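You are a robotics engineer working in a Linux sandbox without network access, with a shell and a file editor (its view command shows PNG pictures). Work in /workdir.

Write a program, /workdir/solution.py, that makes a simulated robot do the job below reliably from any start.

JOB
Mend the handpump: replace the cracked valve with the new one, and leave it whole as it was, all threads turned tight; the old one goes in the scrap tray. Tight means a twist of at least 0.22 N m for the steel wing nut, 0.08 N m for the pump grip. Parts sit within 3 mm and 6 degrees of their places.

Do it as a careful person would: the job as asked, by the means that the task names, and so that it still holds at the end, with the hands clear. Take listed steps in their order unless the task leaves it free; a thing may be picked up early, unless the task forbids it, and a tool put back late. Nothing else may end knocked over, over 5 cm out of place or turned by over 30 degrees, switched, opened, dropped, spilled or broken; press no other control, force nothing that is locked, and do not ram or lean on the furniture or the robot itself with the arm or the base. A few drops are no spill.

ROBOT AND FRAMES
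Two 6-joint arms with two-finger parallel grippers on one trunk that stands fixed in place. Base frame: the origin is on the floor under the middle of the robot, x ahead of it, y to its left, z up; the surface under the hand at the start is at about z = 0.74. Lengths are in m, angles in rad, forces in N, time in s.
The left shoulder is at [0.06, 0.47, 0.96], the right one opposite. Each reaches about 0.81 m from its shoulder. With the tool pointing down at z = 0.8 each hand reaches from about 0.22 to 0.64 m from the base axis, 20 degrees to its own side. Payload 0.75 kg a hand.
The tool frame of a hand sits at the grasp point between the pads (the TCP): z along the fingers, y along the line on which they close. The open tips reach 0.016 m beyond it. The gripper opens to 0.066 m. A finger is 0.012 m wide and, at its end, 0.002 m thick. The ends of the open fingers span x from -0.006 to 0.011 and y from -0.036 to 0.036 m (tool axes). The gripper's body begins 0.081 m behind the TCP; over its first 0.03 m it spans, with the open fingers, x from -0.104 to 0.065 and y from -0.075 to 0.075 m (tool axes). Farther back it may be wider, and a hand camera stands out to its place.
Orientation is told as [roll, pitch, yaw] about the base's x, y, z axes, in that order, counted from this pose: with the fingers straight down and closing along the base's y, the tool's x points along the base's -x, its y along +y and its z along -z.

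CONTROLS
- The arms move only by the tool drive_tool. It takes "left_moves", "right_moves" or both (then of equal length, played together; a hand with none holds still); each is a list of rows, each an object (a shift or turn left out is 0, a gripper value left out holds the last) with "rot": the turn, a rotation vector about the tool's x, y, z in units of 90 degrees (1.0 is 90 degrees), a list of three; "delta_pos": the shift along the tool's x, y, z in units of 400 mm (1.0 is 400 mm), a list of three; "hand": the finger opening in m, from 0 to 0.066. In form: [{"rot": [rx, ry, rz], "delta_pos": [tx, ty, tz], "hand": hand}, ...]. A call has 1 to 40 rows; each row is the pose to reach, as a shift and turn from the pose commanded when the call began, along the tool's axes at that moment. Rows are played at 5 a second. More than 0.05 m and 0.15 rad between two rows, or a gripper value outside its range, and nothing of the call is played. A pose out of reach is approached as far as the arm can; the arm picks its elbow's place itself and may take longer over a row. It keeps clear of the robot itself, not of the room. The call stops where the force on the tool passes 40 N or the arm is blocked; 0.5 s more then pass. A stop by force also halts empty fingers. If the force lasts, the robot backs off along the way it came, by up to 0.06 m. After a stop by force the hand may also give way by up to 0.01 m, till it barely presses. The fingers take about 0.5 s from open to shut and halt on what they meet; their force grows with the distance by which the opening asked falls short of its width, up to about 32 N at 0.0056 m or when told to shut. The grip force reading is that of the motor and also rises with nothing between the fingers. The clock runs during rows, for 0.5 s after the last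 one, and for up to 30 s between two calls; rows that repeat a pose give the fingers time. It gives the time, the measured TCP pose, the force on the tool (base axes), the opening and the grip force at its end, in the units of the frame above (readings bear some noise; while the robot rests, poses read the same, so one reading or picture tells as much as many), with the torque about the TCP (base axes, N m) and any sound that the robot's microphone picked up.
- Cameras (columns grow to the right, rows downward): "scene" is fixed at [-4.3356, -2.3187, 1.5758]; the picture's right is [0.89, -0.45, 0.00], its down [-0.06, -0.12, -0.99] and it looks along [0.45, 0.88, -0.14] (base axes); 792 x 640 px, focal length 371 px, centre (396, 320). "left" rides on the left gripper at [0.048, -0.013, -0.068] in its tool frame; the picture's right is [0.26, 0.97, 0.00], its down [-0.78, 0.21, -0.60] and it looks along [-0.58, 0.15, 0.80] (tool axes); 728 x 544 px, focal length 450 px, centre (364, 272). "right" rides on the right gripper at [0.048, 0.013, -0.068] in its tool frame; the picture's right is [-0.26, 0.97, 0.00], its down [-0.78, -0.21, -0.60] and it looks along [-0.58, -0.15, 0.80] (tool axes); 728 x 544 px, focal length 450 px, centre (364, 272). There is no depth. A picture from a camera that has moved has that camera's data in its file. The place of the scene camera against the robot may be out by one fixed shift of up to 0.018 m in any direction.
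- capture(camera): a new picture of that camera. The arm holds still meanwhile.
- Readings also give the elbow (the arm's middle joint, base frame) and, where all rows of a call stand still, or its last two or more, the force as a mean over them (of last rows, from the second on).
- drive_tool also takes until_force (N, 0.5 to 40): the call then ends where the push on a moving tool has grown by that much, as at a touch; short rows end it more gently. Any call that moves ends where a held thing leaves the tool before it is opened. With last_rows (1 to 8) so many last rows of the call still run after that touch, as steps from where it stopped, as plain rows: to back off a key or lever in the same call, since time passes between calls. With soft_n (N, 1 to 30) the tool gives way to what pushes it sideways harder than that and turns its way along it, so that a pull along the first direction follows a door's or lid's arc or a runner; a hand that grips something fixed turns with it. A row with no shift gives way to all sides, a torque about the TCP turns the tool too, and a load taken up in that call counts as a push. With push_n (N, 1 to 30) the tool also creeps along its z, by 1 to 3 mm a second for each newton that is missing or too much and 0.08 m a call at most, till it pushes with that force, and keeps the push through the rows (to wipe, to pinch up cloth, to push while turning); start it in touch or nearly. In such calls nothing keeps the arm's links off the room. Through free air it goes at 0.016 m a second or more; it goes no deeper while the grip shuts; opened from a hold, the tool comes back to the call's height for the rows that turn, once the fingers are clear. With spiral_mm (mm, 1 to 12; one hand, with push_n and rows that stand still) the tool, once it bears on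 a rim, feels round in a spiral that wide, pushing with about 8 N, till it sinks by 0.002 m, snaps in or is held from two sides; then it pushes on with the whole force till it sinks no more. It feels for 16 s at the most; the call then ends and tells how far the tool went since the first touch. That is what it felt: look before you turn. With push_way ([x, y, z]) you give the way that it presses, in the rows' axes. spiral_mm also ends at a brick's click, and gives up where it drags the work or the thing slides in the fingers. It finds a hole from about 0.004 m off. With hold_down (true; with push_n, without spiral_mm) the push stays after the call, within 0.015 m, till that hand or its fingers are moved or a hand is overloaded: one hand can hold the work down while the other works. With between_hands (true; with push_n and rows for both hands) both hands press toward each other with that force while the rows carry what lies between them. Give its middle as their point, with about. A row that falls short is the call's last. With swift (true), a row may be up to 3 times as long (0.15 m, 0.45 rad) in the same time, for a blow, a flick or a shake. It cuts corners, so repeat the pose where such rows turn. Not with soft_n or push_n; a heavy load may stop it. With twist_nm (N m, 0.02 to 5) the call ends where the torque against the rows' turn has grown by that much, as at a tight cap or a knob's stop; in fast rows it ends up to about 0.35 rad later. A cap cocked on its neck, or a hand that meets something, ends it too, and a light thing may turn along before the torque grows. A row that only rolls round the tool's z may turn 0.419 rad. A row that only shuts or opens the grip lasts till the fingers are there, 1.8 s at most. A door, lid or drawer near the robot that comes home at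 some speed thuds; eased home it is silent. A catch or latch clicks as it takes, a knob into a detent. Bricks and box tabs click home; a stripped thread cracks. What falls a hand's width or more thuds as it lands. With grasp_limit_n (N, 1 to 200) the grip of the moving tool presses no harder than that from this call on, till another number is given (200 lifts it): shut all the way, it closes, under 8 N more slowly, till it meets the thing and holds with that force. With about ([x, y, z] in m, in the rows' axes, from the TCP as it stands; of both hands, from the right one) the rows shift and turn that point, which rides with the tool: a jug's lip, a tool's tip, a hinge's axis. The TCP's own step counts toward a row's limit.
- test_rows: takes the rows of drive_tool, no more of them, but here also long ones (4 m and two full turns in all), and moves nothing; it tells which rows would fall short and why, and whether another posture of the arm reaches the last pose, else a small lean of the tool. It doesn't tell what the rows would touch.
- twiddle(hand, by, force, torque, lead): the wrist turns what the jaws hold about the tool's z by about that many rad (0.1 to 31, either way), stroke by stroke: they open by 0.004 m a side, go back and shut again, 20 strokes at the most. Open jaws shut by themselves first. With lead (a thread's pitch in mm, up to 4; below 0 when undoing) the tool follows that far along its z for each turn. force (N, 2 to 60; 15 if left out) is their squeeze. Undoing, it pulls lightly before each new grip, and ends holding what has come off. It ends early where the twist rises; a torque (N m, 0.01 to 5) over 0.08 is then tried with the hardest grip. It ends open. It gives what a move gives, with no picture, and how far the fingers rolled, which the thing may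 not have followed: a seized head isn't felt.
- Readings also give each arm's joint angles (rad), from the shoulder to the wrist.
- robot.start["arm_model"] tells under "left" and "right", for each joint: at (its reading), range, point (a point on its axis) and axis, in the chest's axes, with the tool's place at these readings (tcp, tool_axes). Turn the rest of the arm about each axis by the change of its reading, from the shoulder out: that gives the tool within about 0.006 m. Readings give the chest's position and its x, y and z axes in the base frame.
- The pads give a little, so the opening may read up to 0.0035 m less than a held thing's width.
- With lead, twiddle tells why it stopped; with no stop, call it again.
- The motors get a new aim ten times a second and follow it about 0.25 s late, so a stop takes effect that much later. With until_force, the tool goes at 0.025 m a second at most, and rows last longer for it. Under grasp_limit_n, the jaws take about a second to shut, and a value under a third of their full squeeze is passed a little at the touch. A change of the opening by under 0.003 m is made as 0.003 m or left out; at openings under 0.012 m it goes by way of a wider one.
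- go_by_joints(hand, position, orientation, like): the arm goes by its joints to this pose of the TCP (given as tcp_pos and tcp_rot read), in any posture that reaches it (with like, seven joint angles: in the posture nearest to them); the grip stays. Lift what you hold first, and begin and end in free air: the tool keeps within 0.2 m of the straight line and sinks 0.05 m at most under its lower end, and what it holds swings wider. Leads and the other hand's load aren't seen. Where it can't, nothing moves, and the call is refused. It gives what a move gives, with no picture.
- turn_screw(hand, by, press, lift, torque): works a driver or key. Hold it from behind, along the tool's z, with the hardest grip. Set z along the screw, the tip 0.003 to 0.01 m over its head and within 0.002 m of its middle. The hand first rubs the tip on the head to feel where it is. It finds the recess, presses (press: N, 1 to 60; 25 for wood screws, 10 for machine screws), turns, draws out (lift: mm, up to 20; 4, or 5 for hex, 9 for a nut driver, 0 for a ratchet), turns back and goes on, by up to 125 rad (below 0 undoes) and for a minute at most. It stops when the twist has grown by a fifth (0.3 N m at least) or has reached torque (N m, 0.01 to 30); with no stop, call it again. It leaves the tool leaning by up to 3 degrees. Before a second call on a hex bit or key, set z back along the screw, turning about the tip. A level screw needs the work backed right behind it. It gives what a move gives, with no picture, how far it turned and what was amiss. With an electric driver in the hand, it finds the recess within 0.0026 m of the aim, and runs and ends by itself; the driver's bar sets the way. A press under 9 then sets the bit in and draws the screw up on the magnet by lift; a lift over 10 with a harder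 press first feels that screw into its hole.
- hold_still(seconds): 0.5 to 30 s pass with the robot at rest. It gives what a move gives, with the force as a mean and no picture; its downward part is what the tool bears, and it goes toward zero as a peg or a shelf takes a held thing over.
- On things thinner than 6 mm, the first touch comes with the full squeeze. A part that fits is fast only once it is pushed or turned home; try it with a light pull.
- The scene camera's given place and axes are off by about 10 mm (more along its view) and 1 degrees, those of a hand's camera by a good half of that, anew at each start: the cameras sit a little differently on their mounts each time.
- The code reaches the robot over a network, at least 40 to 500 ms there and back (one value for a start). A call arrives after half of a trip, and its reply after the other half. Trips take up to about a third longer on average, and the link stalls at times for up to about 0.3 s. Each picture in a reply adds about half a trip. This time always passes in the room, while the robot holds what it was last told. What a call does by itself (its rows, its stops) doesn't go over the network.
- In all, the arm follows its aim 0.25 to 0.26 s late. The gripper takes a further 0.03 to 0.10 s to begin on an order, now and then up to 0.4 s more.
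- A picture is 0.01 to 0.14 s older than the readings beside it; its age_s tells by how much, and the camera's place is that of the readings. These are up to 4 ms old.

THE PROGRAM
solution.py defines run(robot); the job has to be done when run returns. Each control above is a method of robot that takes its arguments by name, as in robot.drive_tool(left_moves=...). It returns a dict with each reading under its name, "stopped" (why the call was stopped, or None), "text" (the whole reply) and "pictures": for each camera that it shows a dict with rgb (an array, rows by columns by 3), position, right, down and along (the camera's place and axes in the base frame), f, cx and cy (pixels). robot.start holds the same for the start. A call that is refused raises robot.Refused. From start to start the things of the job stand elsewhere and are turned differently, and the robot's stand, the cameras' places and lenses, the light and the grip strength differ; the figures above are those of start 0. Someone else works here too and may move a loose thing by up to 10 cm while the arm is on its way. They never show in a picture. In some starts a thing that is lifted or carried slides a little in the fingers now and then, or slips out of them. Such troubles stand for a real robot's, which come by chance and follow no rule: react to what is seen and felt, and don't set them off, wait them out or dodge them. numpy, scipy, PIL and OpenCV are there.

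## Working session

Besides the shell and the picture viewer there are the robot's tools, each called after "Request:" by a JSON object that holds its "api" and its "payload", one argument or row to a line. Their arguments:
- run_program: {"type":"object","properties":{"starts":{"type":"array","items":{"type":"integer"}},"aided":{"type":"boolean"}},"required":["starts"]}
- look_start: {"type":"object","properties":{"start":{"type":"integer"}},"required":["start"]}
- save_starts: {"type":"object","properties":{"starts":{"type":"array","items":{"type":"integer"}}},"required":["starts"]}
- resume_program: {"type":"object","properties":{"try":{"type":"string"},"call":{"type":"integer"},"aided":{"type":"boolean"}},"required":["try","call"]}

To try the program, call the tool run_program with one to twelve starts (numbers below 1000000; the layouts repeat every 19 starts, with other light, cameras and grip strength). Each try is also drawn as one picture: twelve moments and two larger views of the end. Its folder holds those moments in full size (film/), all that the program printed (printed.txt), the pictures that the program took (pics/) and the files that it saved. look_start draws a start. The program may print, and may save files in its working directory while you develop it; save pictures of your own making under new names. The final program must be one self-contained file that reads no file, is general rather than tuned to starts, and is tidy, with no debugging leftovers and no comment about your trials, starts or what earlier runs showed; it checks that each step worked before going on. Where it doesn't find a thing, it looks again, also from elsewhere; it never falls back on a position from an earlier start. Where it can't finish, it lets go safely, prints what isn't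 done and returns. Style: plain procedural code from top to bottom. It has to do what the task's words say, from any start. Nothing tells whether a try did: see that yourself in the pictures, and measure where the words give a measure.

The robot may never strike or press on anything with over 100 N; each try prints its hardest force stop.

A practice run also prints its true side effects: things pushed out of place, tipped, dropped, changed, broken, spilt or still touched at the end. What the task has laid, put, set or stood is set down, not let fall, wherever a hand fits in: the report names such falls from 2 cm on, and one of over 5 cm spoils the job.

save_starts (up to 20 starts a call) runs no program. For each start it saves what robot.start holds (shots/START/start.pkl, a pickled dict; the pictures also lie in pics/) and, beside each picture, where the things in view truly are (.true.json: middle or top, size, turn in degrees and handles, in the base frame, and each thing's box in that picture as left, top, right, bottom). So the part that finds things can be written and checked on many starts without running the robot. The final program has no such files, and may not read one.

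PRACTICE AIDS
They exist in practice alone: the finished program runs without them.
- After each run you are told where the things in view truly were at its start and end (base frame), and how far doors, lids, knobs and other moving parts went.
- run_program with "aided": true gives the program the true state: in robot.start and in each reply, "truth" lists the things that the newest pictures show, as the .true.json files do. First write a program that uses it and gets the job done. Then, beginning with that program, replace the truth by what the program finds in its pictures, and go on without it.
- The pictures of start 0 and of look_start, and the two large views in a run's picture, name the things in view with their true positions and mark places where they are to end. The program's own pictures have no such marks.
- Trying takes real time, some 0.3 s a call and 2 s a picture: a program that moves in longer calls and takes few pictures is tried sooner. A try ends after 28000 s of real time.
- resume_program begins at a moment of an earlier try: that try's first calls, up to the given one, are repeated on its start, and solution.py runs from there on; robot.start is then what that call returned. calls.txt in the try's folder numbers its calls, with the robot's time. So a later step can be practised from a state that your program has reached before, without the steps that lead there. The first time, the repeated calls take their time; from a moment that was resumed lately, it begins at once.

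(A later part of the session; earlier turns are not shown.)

```bash
cd /workdir/dev; cat p65_carry.py p70_nuts.py
```

```text
# ---------------------------------------------------------------- carrying the small parts

LEANS = np.radians([0, 7, 14, 21, 28, 35, 42])
HOVER = 0.045
NUDGES = 0.001 * np.array([(0, 0, 0), (0, 0, 0), (1, 0, 0), (-1, 0, 0), (0, 1, 0), (0, -1, 0),
                           (1.5, 1.5, 0), (-1.5, -1.5, 0), (1.5, -1.5, 0), (-1.5, 1.5, 0)])


def grasps_of(name, lean):
    """The hand's poses, in a part's own frame, from which it can be taken with this lean."""
    azimuths = [90, -90, 70, -70, 110, -110] if name in NUTS else np.arange(-180, 180, 10)
    height = GRIPS[name]["height"] + 0.004 * np.sin(lean)
    return [tips_at(height * UP, tool_axes(np.radians(azimuth), lean)) for azimuth in azimuths]


def awkwardness(arm, hand):
    """A cost for leaning the hand and for turning it away from the arm's own direction."""
    return np.arccos(np.clip(-hand[2, 2], -1, 1)) + 0.1 * abs(wrap(heading(-hand[:3, 0]) - bearing(arm, hand[:3, 3])))


def way_to_take(arm, name, at, leans):
    """The best way to take a part at a pose: (cost, [hand, hand above it]), or None. Leans come with their costs."""
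    last = arm["things"][name].get("grasp")
    options = [(cost + awkwardness(arm, at @ grasp) + (0 if last is None else 0.3 * (apart(grasp, last)[1] > 0.1))
                + (abs(grasp[1, 1]) if name in NUTS else 0), [at @ grasp, above(at @ grasp, HOVER)])
               for lean, cost in leans.items() for grasp in grasps_of(name, lean)]
    return best_of(arm, options, GRIPS[name]["opening"], [name])


def leans_for(arm, name, place):
    """The leans with which a part can be set down at a place, with their costs."""
    leans = {}
    for lean in LEANS:
        turns = np.radians([0, 45, 90, 135]) if name in NUTS else [0.0]
        ways = [way_to_take(arm, name, spun(yaw, place), {lean: 0.0}) for yaw in turns]
        if any(ways):
            leans[lean] = min(way[0] for way in ways if way) - lean
    return leans


def take(arm, name, leans):
    """Pick a part up, after a last look at it from close by."""
    thing = arm["things"][name]
    make_way(arm["other"])
    for _ in range(3):
        way = way_to_take(arm, name, thing["at"], leans)
        if way is None:
            raise Slipped(f"the {arm['side']} hand cannot get at the {name}")
        grasp, before = inverse(thing["at"]) @ way[1][0], thing["at"]
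        arm["grip"] = GRIPS[name]["opening"]
        go(arm, way[1][1])
        view = look(arm)
        if not (spot(arm, view, name, before[:3, 3], 0.05) if on_bench(thing) else see_in_pump(arm, view, name)):
            raise Slipped(f"the {name} is not where it was")
        if apart(before, thing["at"])[0] < 0.008 and (name not in NUTS or apart(before, thing["at"])[1] < 0.2):
            break
    hand = (thing["at"] if name in NUTS else pose(thing["at"][:3, 3], before[:3, :3])) @ grasp
    glide(arm, hand, 0.003, glide(arm, above(hand, 0.008), 0.01))
    set_grip(arm, 0.0)
    if abs(arm["gap"] - GRIPS[name]["width"]) > 0.004:
        set_grip(arm, GRIPS[name]["opening"], 1)
        glide(arm, above(hand, HOVER), 0.012)
        raise Slipped(f"the fingers missed the {name}")
    count_as_held(arm, [name])
    thing["grasp"], thing["in_hand"][1, 3] = grasp, inverse(grasp)[1, 3]
    glide(arm, above(hand, 0.03), 0.008)


def see_in_hand(arm, view, name):
    """Measure how a part sits in the fingers."""
    at = place_of(arm["things"][name])
    guesses = [at] + [about(hand_at(arm)[:3, 3], way * 0.25 * hand_at(arm)[:3, 1]) @ at for way in (-1, 1)]
    return best_fit(arm, view, name, guesses, IN_FINGERS, (16, 8, 4, 3), least=0.5)


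def way_to_put(arm, name, place, height=HOVER):
    """The best pose for a held part, upright at a place, or None."""
    thing = arm["things"][name]
    options = []
    for yaw in np.radians(np.arange(-180, 180, 10)):
        hand = spun(yaw, place) @ inverse(thing["in_hand"])
        cost = awkwardness(arm, hand) + (abs(yaw) if name == "cage" and place[2] > SEAT_FLOOR else 0)
        options.append((cost, [above(hand, min(height, 0.02)), above(hand, HOVER)], spun(yaw, place)))
    way = best_of(arm, options, arm["gap"] + 0.012, ["new valve"] if name == "cage" else [])
    return None if way is None else way[2]


def bring_over(arm, name, place, height):
    """Carry a held part, upright, to a height above a place. Returns the pose that it is to have there."""
    at = way_to_put(arm, name, place, height)
    if at is None:
        raise Slipped(f"the {name} cannot be put there as it is held")
    go(arm, above(at @ inverse(arm["things"][name]["in_hand"]), height))
    return at


def let_go(arm, name):
    count_as_let_go(arm)
    set_grip(arm, GRIPS[name]["opening"])
    glide(arm, above(hand_at(arm), HOVER), 0.012)


def lower(arm, name, at):
    """Stand a held part at a pose that it hangs over."""
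    thing = arm["things"][name]
    hand = at @ inverse(thing["in_hand"])
    glide(arm, above(hand, -0.001), 0.003, glide(arm, above(hand, 0.008), 0.01))
    let_go(arm, name)
    thing["at"] = spun(yaw_of(thing["at"]), [*thing["at"][:2, 3], at[2, 3]])


def set_down(arm, name, place):
    """Stand a held part on the bench, and see that it stands."""
    at = bring_over(arm, name, place, HOVER)
    see_in_hand(arm, look(arm), name)
    lower(arm, name, at)
    if not spot(arm, look(arm), name, place, 0.05):
        raise Slipped(f"the {name} does not stand where it was put")


def fit_in(arm, name, place, rim):
    """Lower a held part into its narrow place in the pump. Where it misses, it stays `rim` higher and is tried again."""
    thing = arm["things"][name]
    at = bring_over(arm, name, place, rim + (0.018 if name == "cage" else 0.012))
    for nudge in NUDGES:
        view = look(arm)
        sight_pump(arm, view)
        see_in_hand(arm, view, name)
        hand = pose(nudge) @ at @ inverse(thing["in_hand"])
        lead = glide(arm, above(hand, rim + 0.006), 0.003)
        for height in (0.003, 0.001):
            lead = glide(arm, above(hand, rim + height), 0.002, lead)
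        glide(arm, above(hand, rim - 0.005), 0.002, lead)
        note("in", name, place_of(thing)[:3, 3] * 1000)  #dev
        if place_of(thing)[2, 3] < place[2] + rim - 0.002:
            glide(arm, above(hand, -0.0005), 0.003, lead)
            let_go(arm, name)
            thing["at"] = at
            return
        glide(arm, above(hand, rim + 0.012), 0.005)
    glide(arm, above(hand, HOVER), 0.008)
    set_down(arm, name, free_place([arm], name))
    raise Slipped(f"the {name} does not go into its place")


def free_place(arms, name):
    """A place on the bench that is clear of all things and in easy reach: before the pump, or between two arms."""
    arm = arms[0]
    wanted = np.array([-0.19, 0.1]) if len(arms) == 1 else apply(arm["base"], [0.31, 0.0, BENCH_HEIGHT])[:2]
    cloud = np.vstack([apply(place_of(thing), thing["skin"])[::5, :2] for other, thing in arm["things"].items()
                       if other != name and place_of(thing) is not None])
    steps = np.arange(-0.25, 0.251, 0.01)
    shifts = sorted(np.dstack(np.meshgrid(steps, steps)).reshape(-1, 2), key=np.linalg.norm)
    for farthest in (0.56, 0.6, 0.65):
        for place in np.c_[wanted + shifts, np.zeros(len(shifts))]:
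            world = apply(inverse(arm["base"]), place)
            reaches = [np.linalg.norm((world - one["shoulder"])[:2]) for one in arms]
            in_the_way = np.linalg.norm(place) < 0.17 or (place[1] > 0.09 and place[0] > -0.17)
            if (world[0] > 0.28 and 0.23 < min(reaches) and max(reaches) < farthest and not in_the_way
                    and np.linalg.norm(cloud - place[:2], axis=1).min() > 0.055):
                return place
    raise Trouble(f"there is no room on the bench for the {name}")


def fetch(arm, name, place):
    """Get a part into the hand so that it can be put at a place; by way of the bench, where need be."""
    thing = arm["things"][name]
    if thing["holder"] is arm and way_to_put(arm, name, place) is not None:
        return
    leans = leans_for(arm, name, place)
    for one in (arm, arm["other"]):
        may_take = not thing["holder"] and (on_bench(thing) or one["side"] == "left")
        if may_take and one is arm and way_to_take(arm, name, thing["at"], leans):
            break
        if may_take or thing["holder"] is one:
            between = free_place([arm] if one is arm and arm["side"] == "left" else [arm, arm["other"]], name)
            leans_between = leans_for(one, name, between)
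            if may_take and way_to_take(one, name, thing["at"], leans_between):
                take(one, name, leans_between)
            if thing["holder"] is one:
                set_down(one, name, between)
                break
    take(arm, name, leans)


# ---------------------------------------------------------------- the wing nuts
# The half open fingers work a nut like a fork: down on either side of its wings, round, up and back.

PITCH = 0.00125
FREE_HEIGHT = 0.0074  # how far a nut has risen when its thread has run out
FORK_GAP = 0.026
FORK_PLAY = np.radians(50)  # how far the fork turns before it meets the wings
ROLL_LIMIT = 2.85


def fork_at(name, axes, height):
    return pose(HOMES[name] + (0.016 + height) * UP - (FINGER_END - 0.008) * axes[:, 2], axes)


def rolled(joints, roll):
    return np.r_[joints[:5], roll]


def fork_axes(arm, name):
    """The hand's axes, as upright as reach and the pump's grip allow, for working a nut all the way round."""
    room, best = clearance_test(arm, FORK_GAP, [name, "cover", "base"]), (np.inf, None)
    for lean in np.radians(np.arange(0, 25, 2)):
        for aside in np.radians(np.arange(-90, 91, 15)) if lean else [0.0]:
            axes = tool_axes(bearing(arm, HOMES[name]) + aside, lean)
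            postures = [joints_for(arm, fork_at(name, axes, height)) for height in (0.0, 0.03)]
            if lean < best[0] and all(joints is not None and ease_of(arm, joints) > 0 for joints in postures):
                least = min(room(rolled(postures[0], roll)) for roll in np.linspace(-3, 3, 19))
                cost = lean + 40 * max(0.006 - least, 0) + max(0.15 - ease_of(arm, postures[1]), 0)
                best = min(best, (cost, axes), key=lambda option: option[0])
    note("fork", name, best[0], None if best[1] is None else (np.degrees(np.arccos(-best[1][2, 2])), np.degrees(heading(-best[1][:, 0]))))  #dev
    if best[1] is None:
        raise Trouble(f"the hand cannot get at the {name}")
    return best[1]


def risen(arm, name):
    return arm["things"][name]["at"][2, 3] - COVER_TOP


def raise_fork(arm, name, axes, roll=None):
    """Bring the fork over a nut, clear of its wings."""
    joints = reach_for(arm, fork_at(name, axes, risen(arm, name) + 0.022))
    arm["grip"] = FORK_GAP
    if apart(hand_at(arm, rolled(arm["joints"], joints[5])), hand_at(arm, joints))[0] > 0.03:
        go(arm, hand_at(arm, joints))
    else:
        send(arm, follow(arm, [rolled(joints, arm["joints"][5] - 0.12 * arm["pressing"])] * 2))
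    arm["pressing"] = 0
    if roll is not None:
        send(arm, follow(arm, [rolled(joints, roll)]))


def stroke(arm, name, axes, angle, step=0.41, **options):
    """Turn a nut by half a turn at most (anticlockwise above zero). Ends pressing on it; returns how far it turned."""
    thing, way = arm["things"][name], np.sign(angle)
    low, high = (reach_for(arm, fork_at(name, axes, risen(arm, name) + more)) for more in (0.0, 0.02))
    across = low[5] + wrap(yaw_of(thing["at"]) + np.pi / 2 - yaw_of(hand_at(arm, low)), np.pi)
    starts = [start for start in across + np.pi * np.arange(-2, 3) if abs(start) < ROLL_LIMIT]
    start = min(starts, key=lambda roll: max(way * roll + FORK_PLAY + abs(angle) - ROLL_LIMIT, 0) + 0.01 * abs(roll - arm["joints"][5]))
    end = np.clip(start + way * FORK_PLAY + angle, -ROLL_LIMIT, ROLL_LIMIT)
    now = arm["joints"][5] - 0.12 * arm["pressing"]
    back = [rolled(high, roll) for roll in np.linspace(now, start, 2 + int(abs(now - start) / 0.41))]
    touch = start + way * (FORK_PLAY - 0.2)
    path = back + [rolled(low, roll) for roll in (start, (start + touch) / 2, touch)]
    turning = [rolled(low, roll) for roll in np.linspace(touch, end, 2 + int(abs(end - touch) / step))[1:]]
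    if options:
        done = send(arm, follow(arm, path)) and send(arm, follow(arm, turning), **options)
    else:
        done = send(arm, follow(arm, path + turning))
    arm["pressing"] = way
    turned = way * max(way * (arm["joints"][5] - start) - FORK_PLAY, 0)
    height = np.clip(risen(arm, name) + PITCH * turned / (2 * np.pi), 0, FREE_HEIGHT)
    thing["at"] = spun(yaw_of(thing["at"]) + turned, HOMES[name] + height * UP)
    note("stroke", name, np.degrees(turned).round(), "height", height * 1000, "twist", twist_of(arm), done)  #dev
    return turned


def twist_of(arm):
    """The torque with which the hand turns what it presses on."""
    return abs(arm["torque"] @ chain(arm, arm["joints"])[0][:3, 2])


def check_nut(arm, name, axes):
    """Look at a nut from just above it, or else from farther off."""
    raise_fork(arm, name, axes)
    if not see_in_pump(arm, look(arm), name):
        if not find_in_pump(arm, name):
            raise Slipped(f"the {name} is not on its rod")
        raise_fork(arm, name, axes)


def spin_nut(arm, name, axes, angle):
    """Turn a nut by about this angle, in quick strokes."""
    way, left_to_turn = np.sign(angle), abs(angle)
    while left_to_turn > 0.3:
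        step = 0.2 if way > 0 and risen(arm, name) < 0.0004 else 0.41
        left_to_turn -= max(way * stroke(arm, name, axes, way * min(left_to_turn, np.pi), step), 0.3)


def unscrew(arm, name, leans):
    """Run a nut off its thread, and leave its wings so that the hand can take it."""
    axes = fork_axes(arm, name)
    check_nut(arm, name, axes)
    for _ in range(4):
        spin_nut(arm, name, axes, 2 * np.pi * max(FREE_HEIGHT - risen(arm, name), 0) / PITCH + np.pi)
        check_nut(arm, name, axes)
        if risen(arm, name) > FREE_HEIGHT - 0.0008:
            break
    at = arm["things"][name]["at"]
    ways = {more: way_to_take(arm, name, at @ spun(more), leans) for more in np.radians([0, *range(30, 180, 15)])}
    spin_nut(arm, name, axes, min(ways, key=lambda more: ways[more][0] + 0.1 * (more > 0) if ways[more] else np.inf))
    raise_fork(arm, name, axes)


def run_down(arm, name, height):
    """Screw a nut down till it is this far above the cover."""
    axes = fork_axes(arm, name)
    check_nut(arm, name, axes)
    for _ in range(5):
        angle = 2 * np.pi * (risen(arm, name) - height) / PITCH
        if angle < 0.8:
            return
        spin_nut(arm, name, axes, -angle if angle < 3 * np.pi else np.pi * -np.floor(angle / np.pi - 1.5))
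        check_nut(arm, name, axes)
    raise Trouble(f"the {name} does not run down its thread")
```

```bash
cd /workdir/dev; cat p72_stack.py p75_job.py dev_hooks.py
```

```text
# ---------------------------------------------------------------- the pump's upper part
# Barrel, head, cover and plunger are lifted as one stack, by the barrel and from the side.

SIDE_GRASP = pose([0, 0, 0.095], tool_axes(np.radians(-80), np.radians(75))) @ pose([0, 0, -0.005])
BARREL_WIDTH = 0.0565
PLUNGER_DROP = 0.018  # how far the plunger sinks once it is off the cage
LIFTED = 0.152  # the barrel's foot is then above the rods
ON_BENCH = -SEAT_FLOOR


def backed(hand, distance):
    """A side grasp's pose, drawn back level."""
    return pose(-distance * unit(hand[:3, 2] * [1, 1, 0]) + 0.05 * distance * UP) @ hand


def stack_park(arm):
    """The pose on the bench at which the stack can be left."""
    options = []
    for x in np.arange(-0.1, 0.07, 0.02):
        for y in (0.23, 0.25, 0.27):
            for yaw in np.radians([0, 10, 20, 30, 40]):
                at = spun(yaw, [x, y, ON_BENCH])
                hand = at @ SIDE_GRASP
                options.append((0.5 * yaw + abs(x) + 3 * y, [above(hand, 0.01), above(backed(hand, 0.12), 0.01),
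                                                             above(hand, LIFTED - ON_BENCH)], at))
    best = best_of(arm, options, BARREL_WIDTH)
    if best is None:
        raise Trouble("there is no room on the bench for the pump's upper part")
    return best[2]


def see_stack(arm, view):
    """Note how barrel, cover and grip stand. Tells whether they are there."""
    things = arm["things"]
    before = things["barrel"]["at"]
    if not best_fit(arm, view, "barrel", [before], STANDING, (12, 6, 3)):
        return False
    for name in ("cover", "grip"):
        things[name]["at"] = things["barrel"]["at"] @ inverse(before) @ things[name]["at"]
    at = things["barrel"]["at"]
    riding = [above(at, 0.021)] + [at @ about(HOMES[name], [-0.175 * np.sign(HOMES[name][1]), 0, 0]) for name in NUTS]
    if not (best_fit(arm, view, "cover", [things["cover"]["at"], at], [0.01, 0.01, 0.1, 0.004, 0.004, 0.001], (14, 8, 4, 3))
            or best_fit(arm, view, "cover", riding, ANY_WAY, (14, 8, 4, 3))):
        return False
    turned = [things["grip"]["at"] @ spun(yaw) for yaw in (0.0, 0.3, -0.3, 0.6, -0.6)]
    best_fit(arm, view, "grip", turned, [0.01, 0.01, 0.1, 0.004, 0.004, 0.001], (14, 8, 4, 3))
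    return True


def cover_miss(things):
    """How far the cover's holes are from those of the head."""
    holes = [HOMES[name] for name in NUTS]
    return np.linalg.norm(apply(place_of(things["cover"]), holes) - apply(place_of(things["barrel"]), holes), axis=1).max()


def square_cover(arm):
    """Take the cover by one end and lay it true on the head."""
    things = arm["things"]
    at, goal = things["cover"]["at"], things["barrel"]["at"]
    grasps = [tips_at([0, y, 0.152], tool_axes(azimuth, lean)) for y in (-0.055, 0.055)
              for azimuth in (-np.pi / 2, np.pi / 2) for lean in LEANS]
    way = best_of(arm, [(awkwardness(arm, at @ grasp), [at @ grasp, above(at @ grasp, HOVER), goal @ grasp], grasp)
                        for grasp in grasps], 0.062, ["cover", "barrel", "base"], wanted=0.006)
    if way is None:
        raise Trouble("the hand cannot get at the cover")
    arm["grip"] = 0.062
    go(arm, way[1][1])
    glide(arm, way[1][0], 0.008)
    set_grip(arm, 0.0)
    hand = goal @ inverse(at) @ pose(at[:3, 0] * ((hand_at(arm) - way[1][0])[:3, 3] @ -at[:3, 0])) @ pose(hand_at(arm)[:3, 3], way[1][0][:3, :3])
    riding = max(apply(at, HOMES[name])[2] for name in NUTS) - apply(goal, COVER_TOP * UP)[2]
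    lead = glide(arm, above(hand, max(riding, 0.0) + 0.001), 0.002)
    lead = glide(arm, above(hand, max(riding, 0.0) + 0.0005), 0.002, lead)
    glide(arm, hand, 0.003, lead)
    set_grip(arm, 0.062)
    things["cover"]["at"] = goal
    glide(arm, above(hand, HOVER), 0.012)


def square_grip(arm):
    """Turn the pump's grip back to how it stood, by shutting the fingers on it."""
    grip = arm["things"]["grip"]
    grasps = [tips_at(0.206 * UP, tool_axes(azimuth, lean)) for azimuth in (0, np.pi) for lean in LEANS]
    way = best_of(arm, [(awkwardness(arm, grasp), [grasp, above(grasp, HOVER)]) for grasp in grasps], 0.05)
    if way and abs(wrap(yaw_of(grip["at"]), np.pi)) > np.radians(3.5):
        arm["grip"] = 0.05
        go(arm, way[1][1])
        glide(arm, way[1][0], 0.008)
        set_grip(arm, 0.018)
        set_grip(arm, 0.05)
        grip["at"] = np.eye(4)
        glide(arm, way[1][1], 0.012)


def grasp_stack(arm):
    things = arm["things"]
    hand = things["barrel"]["at"] @ SIDE_GRASP
    arm["grip"] = OPEN
    go(arm, above(backed(hand, 0.12), 0.01))
    lead = glide(arm, backed(hand, 0.05), 0.012)
    glide(arm, hand, 0.005, lead)
    set_grip(arm, 0.0)
    if abs(arm["gap"] - BARREL_WIDTH) > 0.004:
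        leave_stack(arm)
        raise Slipped("the fingers missed the barrel")
    count_as_held(arm, STACKED)
    arm["load"] = 1.0


def leave_stack(arm):
    hand = hand_at(arm)
    set_grip(arm, OPEN)
    glide(arm, backed(hand, 0.05), 0.008)
    glide(arm, above(backed(hand, 0.12), 0.01), 0.015)


def move_stack(arm, at, step, lead=None):
    """Take the held stack to a pose, slowly enough for the loose cover to stay put."""
    return glide(arm, at @ inverse(arm["things"]["barrel"]["in_hand"]), step, lead)


def release_stack(arm, at):
    """Let the stack down the last bit to where it is to stand, and draw the hand back."""
    things = arm["things"]
    move_stack(arm, above(at, 0.004), 0.004)
    arm["load"] = 0.0
    glide(arm, above(hand_at(arm), at[2, 3] - place_of(things["barrel"])[2, 3]), 0.002)
    count_as_let_go(arm)
    motion = at @ inverse(things["barrel"]["at"])
    for name in STACKED:
        things[name]["at"] = motion @ things[name]["at"]
    leave_stack(arm)


def lift_off_stack(arm):
    things = arm["things"]
    park = stack_park(arm)
    grasp_stack(arm)
    move_stack(arm, pose(0.06 * UP), 0.005)
    things["grip"]["in_hand"] = things["grip"]["in_hand"] @ pose(-PLUNGER_DROP * UP)
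    move_stack(arm, pose(LIFTED * UP), 0.008)
    move_stack(arm, above(park, LIFTED - ON_BENCH), 0.005)
    move_stack(arm, above(park, 0.012), 0.01)
    release_stack(arm, park)


def check_stack(arm):
    """Look at the standing stack, and see that its cover lies true."""
    things = arm["things"]
    on_rods, seen = at_home(things, "barrel", 0.01), False
    for swing in (0.0, 0.5, -0.5, 0.0, 0.9, -0.9):
        view = look_at(arm, apply(things["barrel"]["at"], 0.13 * UP), 0.24, 0.1, swing)
        if view and on_rods:
            sight_pump(arm, view, without=["cover", "grip"])
        if view and see_stack(arm, view):
            note("cover miss", cover_miss(things))  #dev
            if cover_miss(things) < (0.0025 if on_rods else 0.0012):
                return
            square_cover(arm)
            seen = True
    raise Trouble("the cover does not lie true" if seen else "the pump's upper part is not to be found")


def watch_stack(arm, swings):
    """Have the other arm's camera measure, from two sides, how the held stack hangs over the rods."""
    things, other = arm["things"], arm["other"]
    at = place_of(things["barrel"])
    pivot, total, pull = apply(at, 0.135 * UP), np.diag(1 / np.square(ANY_WAY)), np.zeros(6)
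    for swing in swings:
        view = look_at(other, 0.1 * UP, 0.28, 0.4, swing)
        if view and any(sight_pump(other, view, rough) for rough in (False, True)):
            motion, share, _, covariance = fit(view, moved(things["barrel"]["solids"], at), view["camera"], pivot, ANY_WAY,
                                               (16, 8, 4, 3), scenery(other, view, ["barrel"]), 3.0)
            along = np.r_[0, 0, 0, 0.01 * (pivot - view["camera"][:3, 3])]
            information = np.linalg.inv(covariance + np.outer(along, along)) * (share > 0.5)
            note("watch", round(share, 2), view["camera"][:3, 3], (apply(motion, pivot) - pivot) * 1000, np.degrees(turn_vector(motion[:3, :3])))  #dev
            total, pull = total + information, pull + information @ np.r_[turn_vector(motion[:3, :3]), apply(motion, pivot) - pivot]
    state = np.linalg.solve(total, pull)
    for name in STACKED:
        note_place(things[name], about(pivot, state[:3], state[3:]) @ place_of(things[name]))
    note_stack(things)  #dev


def note_stack(things):  #dev
    at = place_of(things["barrel"])  #dev
    note("stack head", apply(at, 0.135 * UP) * 1000, "foot", apply(at, 0.035 * UP) * 1000, np.degrees(turn_vector(at[:3, :3])))  #dev


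def lower_stack(arm, goal, heights):
    """Let the stack down by way of these heights. Tells whether it got to the last one."""
    lead = None
    for height in heights[:-1]:
        lead = move_stack(arm, above(goal, height), 0.002, lead)
        note_stack(arm["things"])  #dev
    move_stack(arm, above(goal, heights[-1]), 0.002, lead)
    note_stack(arm["things"])  #dev
    return place_of(arm["things"]["barrel"])[2, 3] < heights[-1] + 0.003


def put_back_stack(arm):
    things = arm["things"]
    park, swings = things["barrel"]["at"], [-0.55, 0.55]
    grasp_stack(arm)
    move_stack(arm, above(park, 0.02), 0.005)
    move_stack(arm, above(park, LIFTED - ON_BENCH), 0.01)
    move_stack(arm, pose(LIFTED * UP), 0.005)
    move_stack(arm, pose(0.066 * UP), 0.008)
    for x, y, yaw in [(0, 0, 0), (0, 0, 0), (1, 0, 0), (-1, 0, 0), (0, 1, 0), (0, -1, 0), (0, 0, 1), (0, 0, -1)]:
        watch_stack(arm, swings)
        swings.reverse()
        goal = spun(0.025 * yaw, [0.0015 * x, 0.0015 * y, 0])
        if lower_stack(arm, goal, (0.058, 0.052, 0.048, 0.037)) and lower_stack(arm, np.eye(4), (0.022,)):
            break
        move_stack(arm, above(goal, 0.066), 0.004)
    else:
        raise Trouble("the pump's upper part does not go down the rods")
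    things["grip"]["in_hand"] = things["grip"]["in_hand"] @ pose(PLUNGER_DROP * UP)
    release_stack(arm, np.eye(4))
    make_way(arm["other"])


# ---------------------------------------------------------------- the job, step by step

LEFT_TOUR = [(0.27, 0.1, 0.6, 0), (0.26, 0.1, -0.3, 0), (0.24, 0.75, 0.6, 0), (0.24, 0.75, -0.45, 0),
             (0.25, 0.0, 0.0, -1.0), (0.26, 0.1, 0.0, 1.2), (0.25, 0.0, 0.0, 0)]
RIGHT_TOUR = [(0.32, 0.1, 0.0, 0), (0.3, 0.1, -0.5, 0.6), (0.3, 0.6, 0.5, 0), (0.28, 0.3, 0.0, -0.7)]


def attempts(arm, name, count=5):
    """Count the attempts at a part; before each but the first, look for it unless a hand holds it."""
    thing = arm["things"][name]
    for attempt in range(count):
        if attempt and not thing["holder"]:
            near_home = name in HOMES and thing["at"] is not None and np.linalg.norm((thing["at"][:3, 3] - HOMES[name])[:2]) < 0.05
            if not (near_home and find_in_pump(arm, name)):
                if thing["at"] is not None:
                    thing["at"] = spun(yaw_of(thing["at"]), thing["at"][:3, 3] * [1, 1, 0])
                find(arm, name)
        yield attempt
    raise Trouble(f"the {name} would not stay in the fingers or in its place")


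def get_to_know(left):
    right = left["other"]
    make_way(right)
    learn_camera(left)
    find_pump(left)
    learn_arm(left, LEFT_TOUR)
    right["base"] = left["base"]
    make_way(left)
    learn_camera(right)
    learn_arm(right, RIGHT_TOUR)
    find(right, "tray")
    find(right, "new valve")
    make_way(right)
    check_stack(left)


def take_out(arm, name):
    """Take a part out of the pump and stand it on the bench."""
    thing = arm["things"][name]
    for _ in attempts(arm, name):
        if on_bench(thing) and not thing["holder"]:
            return
        try:
            place = free_place([arm], name)
            if name in NUTS and not thing["holder"]:
                unscrew(arm, name, leans_for(arm, name, place))
            fetch(arm, name, place)
            return set_down(arm, name, place)
        except Slipped as slip:
            print(slip)


def put_in(arm, name):
    """Put a part from the bench into the pump; a nut, on the end of its rod."""
    thing = arm["things"][name]
    place = HOMES[name] + (FREE_HEIGHT * UP if name in NUTS else 0)
    for _ in attempts(arm, name):
        try:
            if not sits(thing, place):
                fetch(arm, name, place)
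                fit_in(arm, name, place, (ROD_TOP if name in NUTS else SEAT_RIM) - place[2])
                if not (see_in_pump(arm, look(arm), name) and sits(thing, place)):
                    raise Slipped(f"the {name} does not sit as it should")
            return
        except Slipped as slip:
            print(slip)


def sits(thing, place):
    return not thing["holder"] and np.linalg.norm(thing["at"][:3, 3] - place) < 0.0028 and tilt_of(thing["at"]) < 0.09


def scrap_old_valve(left):
    things, name = left["things"], "old valve"
    for _ in attempts(left, name, 6):
        try:
            if in_tray(things):
                return
            place = apply(things["tray"]["at"], TRAY_FLOOR * UP)
            costs = [(min([lean + cost for lean, cost in leans_for(one, name, place).items()] + [np.inf]), one)
                     for one in (left, left["other"])]
            arm = left if costs[0][0] < max(costs[1][0], 0.65) else left["other"]
            fetch(arm, name, place)
            at = bring_over(arm, name, place, 0.07)
            view = look(arm)
            see_in_hand(arm, view, name)
            if not spot(arm, view, "tray", place, 0.1):
                find(arm, "tray")
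            floor = apply(things["tray"]["at"], TRAY_FLOOR * UP)
            if np.linalg.norm(floor - place) > 0.012 or apart(place_of(things[name]), above(at, 0.07))[0] > 0.012:
                raise Slipped("the tray is not where it was")
            lower(arm, name, pose(floor, at[:3, :3]))
            if not (best_fit(arm, look(arm), name, [things[name]["at"]], ANY_WAY, least=0.4) and in_tray(things)):
                raise Slipped("the old valve is not seen in the tray")
            make_way(left["other"])
            return
        except Slipped as slip:
            print(slip)


def in_tray(things):
    valve = things["old valve"]
    return not valve["holder"] and (np.abs((inverse(things["tray"]["at"]) @ valve["at"])[:3, 3]) < [0.05, 0.035, 0.015]).all()


def open_pump(arm):
    for _ in range(3):
        try:
            if at_home(arm["things"], "barrel", 0.01):
                lift_off_stack(arm)
            return
        except Slipped as slip:
            print(slip)
            check_stack(arm)
    raise Trouble("the barrel would not stay in the fingers")


def close_pump(arm):
    for _ in range(4):
        try:
            check_stack(arm)
            if at_home(arm["things"], "barrel"):
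                return square_grip(arm)
            put_back_stack(arm)
        except Slipped as slip:
            print(slip)
    raise Trouble("the pump's upper part does not sit on its base")


def screw_on(arm, name):
    for _ in attempts(arm, name, 3):
        try:
            put_in(arm, name)
            return run_down(arm, name, 0.0003)
        except Slipped as slip:
            print(slip)


STEPS = [
    ("find the pump, the new valve and the scrap tray", get_to_know),
    ("take off the left wing nut", lambda arm: take_out(arm, "left nut")),
    ("take off the right wing nut", lambda arm: take_out(arm, "right nut")),
    ("lift off barrel, head and cover", open_pump),
    ("take out the cage", lambda arm: take_out(arm, "cage")),
    ("put the cracked valve in the scrap tray", scrap_old_valve),
    ("put in the new valve", lambda arm: put_in(arm, "new valve")),
    ("put back the cage", lambda arm: put_in(arm, "cage")),
    ("put back barrel, head and cover", close_pump),
    ("screw on the left wing nut", lambda arm: screw_on(arm, "left nut")),
    ("screw on the right wing nut", lambda arm: screw_on(arm, "right nut")),
]


def set_up(robot):
    things = {name: new_thing(solids, pose(HOMES[name]) if name not in ("new valve", "tray") else None)
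              for name, solids in SHAPES.items()}
    left, right = new_arm(robot, "left", things), new_arm(robot, "right", things)
    left["other"], right["other"] = right, left
    return left


import pickle, time, io
np.set_printoptions(precision=2, suppress=True, linewidth=220)
_LOG = open("log.txt", "w")
_N = [0, 0]
def note(*a):
    print(*a, file=_LOG, flush=True)
def trace(arm, n):
    r = arm["reply"]; h = hand_at(arm)
    extra = [l for l in r["text"].split("\n") if not l.startswith(("left_", "right_", "chest", "time", "stops so far", "left joints", "right joints"))]
    note(f"   . {arm['side'][0]} t={r['time_s']} n={n} p={h[:3,3]*1000} gap={arm['gap']*1000:.1f} F={arm['force']} T={arm['torque']} lag={np.degrees(arm['aim']-arm['joints'])}", r["stopped"] or "", extra or "")
def _dump(arm, name, light):
    class P(pickle.Pickler):
        def persistent_id(self, o):
            if o is arm["robot"]: return "robot"
            if isinstance(o, dict) and "text" in o and "stopped" in o: return "reply"
            if light and any(o is t["skin"] for t in arm["things"].values()): return "skin"
    with open(name, "wb") as f: P(f).dump(arm)
def _load(name, robot=None):
    class U(pickle.Unpickler):
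        def persistent_load(self, k): return robot if k == "robot" else None
    return U(open(name, "rb")).load()
def keep(arm, view):
    _N[0] += 1
    _dump(arm, f"view{_N[0]:03d}.pkl", True)
    note(f"picture {_N[0]} {arm['side']} t={arm['reply']['time_s']}")
    for t in _N[1] or []:
        if "centre" in t and "crusher" not in t["name"]:
            note("      TRUTH", t["name"], t["centre"], "yaw", t["yaw"], "tilt", t["tilt"], t["foot_top_z"])
def spy(robot):
    cap = robot.capture
    def capture(**k):
        r = cap(**k); _N[1] = r.get("truth"); return r
    robot.capture = capture
def checkpoint(left, k):
    t = max(left["reply"]["time_s"], left["other"]["reply"]["time_s"])
    left["step"] = k
    _dump(left, f"state{k:02d}.pkl", False); note(f"===== checkpoint {k} t={t}")
def restore(robot, name):
    left = _load(name, robot); r = robot.hold_still(seconds=0.5)
    for a in (left, left["other"]): read(a, r)
    for k,S in SHAPES.items(): left['things'][k].update(solids=S,skin=skin(S))
    return left, left["other"]
```

Request:
{"api": "resume_program", "payload": {
  "try": "026_start2",
  "call": 119,
  "aided": true
}}

```text
start 2: the program ran to its end; ended at 390 s after 34 calls; force stops 0; side effects: lp barrel is still touched; lp head is still touched; picture: runs/027_start2/film.png
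truly, at the start (base frame, m): new valve middle [0.299, 0.103, 0.751], turned 49.0 degrees; pump barrel middle [0.49, 0.2, 0.82], turned -90.0 degrees; spout head middle [0.467, 0.2, 0.875], turned -90.0 degrees; pump cover middle [0.49, 0.2, 0.903], turned -90.0 degrees; steel wing nut middle [0.49, 0.26, 0.913], turned -90.0 degrees; pump grip middle [0.49, 0.2, 0.948], turned -90.0 degrees; scrap top [0.505, -0.087, 0.744], turned 25.0 degrees; scrap tray middle [0.505, -0.087, 0.755], turned 25.0 degrees
truly, at the end (base frame, m): pump barrel middle [0.49, 0.201, 0.877], turned -89.0 degrees; spout head middle [0.467, 0.2, 0.934], turned -90.0 degrees; pump cover middle [0.488, 0.2, 0.964], turned -90.0 degrees; pump grip middle [0.488, 0.2, 0.991], turned -89.0 degrees; leaflet middle [0.814, 0.365, 0.873], turned -103.0 degrees; crusher crank middle [0.539, -0.612, 0.773], turned -2.0 degrees
```

Request:
{"api": "resume_program", "payload": {
  "try": "026_start3",
  "call": 215,
  "aided": true
}}

```text
start 3: the program ran to its end; ended at 626 s after 44 calls; force stops 0; side effects: lp barrel is still touched; lp head does not stay where it was left; picture: runs/028_start3/film.png
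truly, at the start (base frame, m): new valve middle [0.365, 0.164, 0.751], turned -94.0 degrees; pump barrel middle [0.49, 0.15, 0.82], turned -90.0 degrees; spout head middle [0.467, 0.15, 0.875], turned -90.0 degrees; pump cover middle [0.49, 0.15, 0.903], turned -90.0 degrees; steel wing nut middle [0.49, 0.21, 0.913], turned -90.0 degrees; pump grip middle [0.49, 0.15, 0.948], turned -90.0 degrees; scrap top [0.63, -0.15, 0.744], turned -90.0 degrees
truly, at the end (base frame, m): pump barrel middle [0.486, 0.17, 0.963], turned -94.0 degrees; pump plunger middle [0.491, 0.131, 0.972], turned -114.0 degrees; spout head middle [0.471, 0.113, 0.983], turned -77.0 degrees; pump cover middle [0.497, 0.089, 0.987], turned -93.0 degrees; scrap top [0.63, -0.15, 0.744], turned -90.0 degrees; leaflet middle [0.794, 0.358, 0.873], turned -78.0 degrees; scrap tray middle [0.63, -0.15, 0.755], turned -90.0 degrees
```

```bash
cd /workdir/runs; cut -c1-330 027_start2/log.txt | tail -45; echo; cut -c1-330 028_start3/log.txt | tail -50; ls 028_start3/pics
```

```text
   leg [-0.08  0.12  0.26] 0.0
   leg [-0.19  0.03  0.07] 0.0001
   . l t=366.1 n=30 p=[-22.51 121.99 110.94] gap=66.0 F=[-2.5 -0.5  2.3] T=[ 0.02  0.01 -0.01] lag=[ 0.17 -0.53 -0.81  0.19  0.26  0.05]  
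   . l t=368.2 n=7 p=[-9.98 53.71 97.47] gap=66.0 F=[-2.7  0.4  1.8] T=[ 0.   -0.07 -0.06] lag=[ 0.24 -0.5  -0.64  0.57  0.38  0.56]  
   . l t=371.1 n=11 p=[-0.24  4.55 96.41] gap=66.0 F=[-2.7  0.5  1.9] T=[-0.03 -0.05 -0.06] lag=[ 0.21 -0.59 -0.74  0.14  0.32  0.52]  
   . l t=372.4 n=2 p=[-0.09  4.03 96.32] gap=56.7 F=[-4.3  1.8  2.3] T=[ 0.02 -0.04 -0.01] lag=[ 0.13 -0.6  -0.67  0.14  0.41  0.3 ]  
   force 29.1 [('barrel', [0.491, 0.2, 0.82], 0), (' head', [0.467, 0.2, 0.876], 0), ('cover', [0.49, 0.2, 0.903], 0)]
   . l t=373.6 n=1 p=[ -0.94   3.12 104.8 ] gap=56.7 F=[ 3.   1.7 -9. ] T=[ 0.12 -0.02  0.03] lag=[ 0.19 -2.65 -0.54  0.48  0.81  0.4 ]  
   force 29.4 [('barrel', [0.49, 0.199, 0.828], 0), (' head', [0.466, 0.199, 0.884], 0), ('cover', [0.489, 0.199, 0.912], 0)]
   . l t=375.4 n=1 p=[ -0.45   3.06 109.66] gap=58.5 F=[ 2.7 -1.3 -8.9] T=[-0.01 -0.03  0.25] lag=[-0.43 -2.72 -0.62  0.05  0.78  0.45]  
   force 29.0 [('barrel', [0.491, 0.2, 0.82], 1), (' head', [0.468, 0.2, 0.877], 5), ('cover', [0.49, 0.2, 0.907], 5)]
   . l t=376.6 n=1 p=[ -0.7    3.2  109.99] gap=58.5 F=[ -1.1  -0.6 -12.2] T=[-0.14 -0.18  0.56] lag=[-0.4  -3.34 -1.02  0.55  0.87  0.18]  
   force 28.4 [('barrel', [0.49, 0.2, 0.821], 1), (' head', [0.468, 0.2, 0.878], 5), ('cover', [0.489, 0.2, 0.908], 5)]
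   . l t=377.8 n=1 p=[ -0.62   3.32 111.16] gap=58.5 F=[  7.2  -4.2 -16.7] T=[-0.24 -0.1  -0.08] lag=[-0.41 -3.84 -0.11  0.55  0.99  0.61]  
   force 27.8 [('barrel', [0.49, 0.2, 0.822], 1), (' head', [0.468, 0.2, 0.879], 5), ('cover', [0.489, 0.2, 0.909], 5)]
   . l t=378.9 n=1 p=[ -0.74   3.6  118.23] gap=58.5 F=[  4.6  -1.6 -14.3] T=[ 0.03  0.16 -0.03] lag=[-0.38 -3.49 -0.34  0.5   1.23  0.5 ]  
   force 28.1 [('barrel', [0.49, 0.201, 0.829], 1), (' head', [0.468, 0.2, 0.886], 5), ('cover', [0.489, 0.2, 0.916], 5)]
   . l t=380.2 n=1 p=[ -0.61   3.84 123.59] gap=58.5 F=[  3.8  -1.4 -12.8] T=[0.05 0.   0.28] lag=[-0.33 -3.5  -0.33  0.51  1.09  0.49]  
   force 27.7 [('barrel', [0.49, 0.201, 0.834], 1), (' head', [0.468, 0.2, 0.891], 5), ('cover', [0.489, 0.2, 0.921], 5), ('grip', [0.489, 0.2, 0.949], 1)]
   . l t=381.4 n=1 p=[ -0.81   3.96 131.34] gap=58.5 F=[  4.5  -1.1 -10.9] T=[-0.02 -0.08  0.01] lag=[-0.3  -3.13 -0.46  0.56  0.71  0.42]  
   force 28.0 [('barrel', [0.49, 0.201, 0.842], 1), (' head', [0.467, 0.2, 0.899], 6), ('cover', [0.489, 0.2, 0.929], 6), ('grip', [0.489, 0.2, 0.956], 1)]
   . l t=382.5 n=1 p=[ -1.22   4.08 135.87] gap=58.5 F=[  4.6  -1.2 -10.9] T=[-0.1  -0.12 -0.02] lag=[-0.27 -3.18 -0.47  0.69  0.63  0.53]  
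   force 28.2 [('barrel', [0.49, 0.201, 0.846], 1), (' head', [0.467, 0.2, 0.903], 6), ('cover', [0.489, 0.2, 0.933], 6), ('grip', [0.488, 0.2, 0.961], 1)]
   . l t=383.8 n=1 p=[ -1.27   4.15 140.86] gap=58.5 F=[  3.7  -0.1 -11.6] T=[-0.02 -0.07 -0.01] lag=[ 0.33 -3.17 -0.56  0.56  0.6   0.75]  
   force 27.9 [('barrel', [0.49, 0.201, 0.852], 1), (' head', [0.467, 0.2, 0.909], 6), ('cover', [0.488, 0.2, 0.939], 6), ('grip', [0.488, 0.2, 0.966], 1)]
   . l t=385.0 n=1 p=[ -1.61   3.56 146.69] gap=58.5 F=[  4.2  -1.3 -10.3] T=[-0.03 -0.08 -0.02] lag=[ 0.27 -3.11 -0.58  0.51  0.47  0.79]  
   force 28.2 [('barrel', [0.49, 0.201, 0.857], 1), (' head', [0.467, 0.2, 0.914], 6), ('cover', [0.488, 0.199, 0.944], 6), ('grip', [0.487, 0.199, 0.972], 1)]
   . l t=386.1 n=1 p=[ -1.56   3.52 152.  ] gap=58.5 F=[  1.2  -1.  -10.8] T=[-0.05 -0.1  -0.05] lag=[-0.36 -2.98 -1.3   0.75  0.65  0.85]  
   force 27.9 [('barrel', [0.49, 0.201, 0.863], 1), (' head', [0.466, 0.2, 0.919], 6), ('cover', [0.488, 0.199, 0.949], 6), ('grip', [0.487, 0.199, 0.977], 2)]
   . l t=387.2 n=1 p=[ -1.77   3.32 156.1 ] gap=58.2 F=[  0.4  -0.2 -10.8] T=[-0.08 -0.05  0.  ] lag=[-0.37 -3.14 -1.23  0.85  0.55  0.7 ]  
   force 27.9 [('barrel', [0.49, 0.201, 0.867], 1), (' head', [0.466, 0.2, 0.924], 6), ('cover', [0.488, 0.199, 0.954], 6), ('grip', [0.487, 0.199, 0.982], 2)]
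   . l t=388.4 n=1 p=[ -0.16   3.75 161.93] gap=58.2 F=[  3.8  -1.  -10.3] T=[-0.04 -0.05 -0.02] lag=[-0.34 -3.04 -0.46  0.9   0.79  0.44]  
   force 27.9 [('barrel', [0.491, 0.201, 0.873], 1), (' head', [0.468, 0.2, 0.929], 6), ('cover', [0.489, 0.2, 0.959], 6), ('grip', [0.489, 0.2, 0.987], 1)]
   . l t=389.6 n=1 p=[ -0.81   4.09 166.34] gap=58.2 F=[  3.2  -1.3 -10.4] T=[-0.03 -0.04 -0.01] lag=[-0.3  -3.07 -0.64  0.47  0.68  0.81]  
   force 28.1 [('barrel', [0.49, 0.201, 0.877], 1), (' head', [0.467, 0.2, 0.934], 6), ('cover', [0.488, 0.2, 0.964], 6), ('grip', [0.488, 0.2, 0.991], 1)]

      TRUTH pump cover [0.489, 0.381, 0.868] yaw -90.0 tilt 0 [0.858, 0.879]
      TRUTH pump grip [0.49, 0.381, 0.895] yaw -91.0 tilt 0 [0.879, 0.912]
      TRUTH leaflet [0.794, 0.358, 0.873] yaw -78.0 tilt 0 [0.74, 1.005]
refit barrel 0.98 251 0.09 [ -1.23 230.7  -35.13] yaw -0.4 moved [-1.23  0.7  -0.13] [-0.08 -0.13 -0.38]
refit cover 0.97 152 0.09 [ -0.33 230.97 -35.53] yaw -0.4 moved [ 0.22  0.04 -0.12] [-0.02 -0.07 -0.1 ]
refit grip 0.99 220 0.16 [ -0.34 231.28 -53.45] yaw -0.6 moved [0.35 0.4  0.05] [ 0.    0.15 -0.25]
cover miss 0.0005799772788679436
   leg [-0.02  0.35  0.23] 0.0
   leg [-0.09  0.23  0.23] 0.0
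   . l t=591.8 n=29 p=[-22.41 352.85  77.4 ] gap=66.0 F=[-3.3 -2.4  1.7] T=[-0.09  0.04 -0.01] lag=[-0.43 -0.55 -0.6  -0.   -0.   -0.18]  
   . l t=593.8 n=7 p=[-10.87 284.71  63.67] gap=66.0 F=[0.8 1.8 1.2] T=[-0.02  0.01 -0.03] lag=[ 0.27 -0.58  0.31  0.52 -0.04 -0.35]  
   . l t=596.6 n=11 p=[ -1.62 235.88  59.71] gap=66.0 F=[ 2.   1.7 -2.6] T=[-0.07  0.06 -0.01] lag=[ 0.32 -2.13  0.28  0.08  0.03 -0.14]  
   . l t=598.3 n=2 p=[ -1.56 235.59  59.96] gap=56.6 F=[2.2 1.3 0.6] T=[-0.19 -0.08  0.01] lag=[ 0.27 -2.01  0.19  0.06  0.17 -0.13]  
   force 31.9 [('barrel', [0.489, 0.381, 0.785], 0), (' head', [0.466, 0.381, 0.841], 0), ('cover', [0.489, 0.381, 0.869], 0)]
   . l t=600.5 n=5 p=[ -2.21 234.62  80.  ] gap=56.6 F=[  4.7   1.9 -11.2] T=[0.08 0.02 0.04] lag=[ 0.15 -2.96  0.07  0.9   1.    0.14]  
   force 31.4 [('barrel', [0.488, 0.379, 0.789], 1), (' head', [0.466, 0.374, 0.848], 9), ('cover', [0.488, 0.367, 0.875], 9), ('grip', [0.488, 0.363, 0.902], 7)]
   . l t=604.8 n=18 p=[ -1.94 235.74 245.18] gap=56.6 F=[  1.   -1.4 -10.5] T=[ 0.14 -0.06  0.11] lag=[-0.36 -2.68 -1.3   1.31  1.29  0.2 ]  
   force 31.5 [('barrel', [0.488, 0.382, 0.952], 6), (' head', [0.467, 0.371, 1.011], 14), ('cover', [0.491, 0.355, 1.035], 14), ('grip', [0.493, 0.349, 1.061], 16)]
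   . l t=606.1 n=3 p=[ -2.47 228.2  244.37] gap=56.6 F=[ 4.   2.3 -9.2] T=[ 0.13  0.05 -0.09] lag=[ 0.23 -2.84 -0.31  1.61  0.56  0.3 ]  
   force 32.0 [('barrel', [0.488, 0.375, 0.951], 6), (' head', [0.466, 0.364, 1.01], 14), ('cover', [0.491, 0.348, 1.034], 14), ('grip', [0.492, 0.341, 1.06], 16)]
   . l t=607.4 n=3 p=[ -2.16 220.42 244.95] gap=56.6 F=[ 5.3  1.9 -9.3] T=[ 0.14  0.   -0.12] lag=[ 0.31 -2.76 -0.24  1.72  0.6   0.32]  
   force 31.5 [('barrel', [0.488, 0.367, 0.951], 6), (' head', [0.466, 0.356, 1.01], 14), ('cover', [0.491, 0.34, 1.034], 14), ('grip', [0.492, 0.333, 1.061], 16)]
   . l t=608.7 n=3 p=[ -1.92 210.48 245.06] gap=56.6 F=[ 5.   2.  -8.8] T=[ 0.12 -0.03 -0.1 ] lag=[ 0.35 -2.91  0.11  2.09  0.36  0.18]  
   force 31.6 [('barrel', [0.488, 0.357, 0.952], 6), (' head', [0.466, 0.346, 1.01], 14), ('cover', [0.491, 0.329, 1.034], 14), ('grip', [0.492, 0.322, 1.061], 16)]
   . l t=610.0 n=3 p=[ -2.02 197.08 245.78] gap=56.6 F=[ 4.4  1.7 -9. ] T=[ 0.14 -0.01 -0.08] lag=[ 0.3  -2.62 -0.16  2.02  0.68  0.16]  
   force 31.6 [('barrel', [0.488, 0.344, 0.952], 7), (' head', [0.467, 0.333, 1.011], 14), ('cover', [0.491, 0.316, 1.035], 14), ('grip', [0.492, 0.309, 1.061], 16)]
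   . l t=611.3 n=3 p=[ -2.24 180.65 245.67] gap=56.6 F=[ 5.6  1.3 -8.7] T=[ 0.15 -0.03 -0.11] lag=[ 0.26 -2.68 -0.35  1.77  0.64  0.28]  
   force 31.9 [('barrel', [0.488, 0.327, 0.952], 6), (' head', [0.466, 0.316, 1.011], 14), ('cover', [0.491, 0.3, 1.035], 14), ('grip', [0.492, 0.293, 1.061], 16)]
   . l t=612.6 n=3 p=[ -1.94 161.64 244.94] gap=56.6 F=[ 3.3  0.5 -9.5] T=[ 0.14 -0.05 -0.08] lag=[ 0.19 -2.95 -0.2   1.83  0.5   0.23]  
   force 31.4 [('barrel', [0.488, 0.308, 0.951], 6), (' head', [0.467, 0.298, 1.01], 14), ('cover', [0.491, 0.281, 1.034], 14), ('grip', [0.492, 0.274, 1.061], 16)]
   . l t=613.9 n=3 p=[ -2.07 141.59 245.68] gap=56.6 F=[ 4.9  0.8 -8.8] T=[ 0.14 -0.02 -0.12] lag=[ 0.25 -2.89 -0.23  1.93  0.44  0.44]  
   force 31.4 [('barrel', [0.488, 0.288, 0.952], 6), (' head', [0.466, 0.277, 1.011], 14), ('cover', [0.49, 0.261, 1.035], 14), ('grip', [0.492, 0.254, 1.062], 16)]
   . l t=615.1 n=3 p=[ -1.85 119.49 246.7 ] gap=56.6 F=[ 2.   0.3 -9.9] T=[ 0.13 -0.03 -0.08] lag=[ 0.16 -2.79 -1.09  1.78  0.6   0.16]  
   force 31.4 [('barrel', [0.488, 0.266, 0.953], 6), (' head', [0.467, 0.255, 1.012], 14), ('cover', [0.491, 0.239, 1.036], 14), ('grip', [0.492, 0.232, 1.063], 16)]
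   . l t=616.4 n=3 p=[ -2.36  98.43 243.51] gap=56.6 F=[-4.5  1.1 -7.4] T=[ 0.13 -0.06 -0.14] lag=[ 0.27 -1.37 -1.3   1.61  0.29  0.53]  
   force 31.4 [('barrel', [0.487, 0.245, 0.95], 6), (' head', [0.466, 0.235, 1.009], 14), ('cover', [0.491, 0.218, 1.033], 14), ('grip', [0.492, 0.212, 1.059], 16)]
   . l t=617.7 n=3 p=[  0.19  83.14 244.45] gap=56.9 F=[-4.8  2.7 -6.8] T=[ 0.34  0.01 -0.1 ] lag=[ 0.89 -1.07 -1.39  1.92  0.6   0.16]  
   force 32.2 [('barrel', [0.489, 0.233, 0.952], 15), (' head', [0.47, 0.214, 1.009], 22), ('cover', [0.495, 0.195, 1.03], 22), ('grip', [0.497, 0.184, 1.055], 25)]
   . l t=619.0 n=3 p=[  1.19  64.96 245.18] gap=56.9 F=[-3.9  3.2 -5.7] T=[ 0.34 -0.07 -0.13] lag=[ 0.95 -1.16 -1.16  2.1   0.47 -0.02]  
   force 31.9 [('barrel', [0.489, 0.222, 0.955], 30), (' head', [0.472, 0.188, 1.006], 38), ('cover', [0.498, 0.163, 1.019], 38), ('grip', [0.502, 0.145, 1.04], 41)]
   . l t=620.3 n=3 p=[ -0.94  46.28 244.84] gap=56.9 F=[-3.7  2.7 -5.7] T=[ 0.3   0.02 -0.1 ] lag=[ 0.58 -1.17 -1.48  1.74  0.4   0.23]  
   force 31.7 [('barrel', [0.486, 0.208, 0.959], 43), (' head', [0.471, 0.155, 0.989], 68), ('cover', [0.497, 0.131, 0.996], 68)]
   . l t=621.6 n=3 p=[  1.06  35.25 245.21] gap=56.6 F=[-4.3  3.5 -5.4] T=[ 0.41 -0.06 -0.13] lag=[ 0.84 -1.18 -1.49  1.62  0.51  0.53]  
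   force 32.2 [('barrel', [0.488, 0.199, 0.962], 49), ('plunger', [0.493, 0.16, 0.973], 68), (' head', [0.473, 0.143, 0.985], 74), ('cover', [0.5, 0.119, 0.989], 74)]
   . l t=622.9 n=3 p=[ -2.52  20.14 244.82] gap=56.6 F=[-5.6  1.  -6. ] T=[ 0.22 -0.05 -0.1 ] lag=[ 0.19 -1.15 -1.64  1.64  0.54  0.56]  
   force 32.4 [('barrel', [0.484, 0.185, 0.963], 52), ('plunger', [0.49, 0.146, 0.972], 71), (' head', [0.469, 0.128, 0.983], 77), ('cover', [0.496, 0.104, 0.987], 77)]
   . l t=624.2 n=3 p=[ -1.5   11.94 245.32] gap=56.6 F=[-3.9  1.6 -5. ] T=[ 0.29 -0.05 -0.07] lag=[ 0.27 -1.24 -1.46  1.65  0.49  0.09]  
   force 31.9 [('barrel', [0.485, 0.177, 0.963], 52), ('plunger', [0.491, 0.137, 0.972], 71), (' head', [0.471, 0.12, 0.984], 77), ('cover', [0.497, 0.095, 0.987], 77)]
   . l t=625.5 n=3 p=[ -0.97   5.51 245.06] gap=56.6 F=[-4.8  2.8 -6.5] T=[ 0.26 -0.07 -0.1 ] lag=[ 0.42 -1.33 -1.34  1.92  0.33  0.39]  
   force 31.5 [('barrel', [0.486, 0.17, 0.963], 52), ('plunger', [0.491, 0.131, 0.972], 71), (' head', [0.471, 0.113, 0.983], 77), ('cover', [0.497, 0.089, 0.987], 77)]
258_left.json
258_left.png
261_left.json
261_left.png
267_left.json
267_left.png
269_left.json
269_left.png
271_left.json
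271_left.png
273_left.json
273_left.png
275_left.json
275_left.png
277_left.json
277_left.png
279_left.json
279_left.png
281_left.json
281_left.png
283_left.json
283_left.png
285_left.json
285_left.png
287_left.json
287_left.png
289_left.json
289_left.png
291_left.json
291_left.png
293_left.json
293_left.png
295_left.json
295_left.png
297_left.json
297_left.png
299_left.json
299_left.png
302_left.json
302_left.png
304_left.json
304_left.png
```

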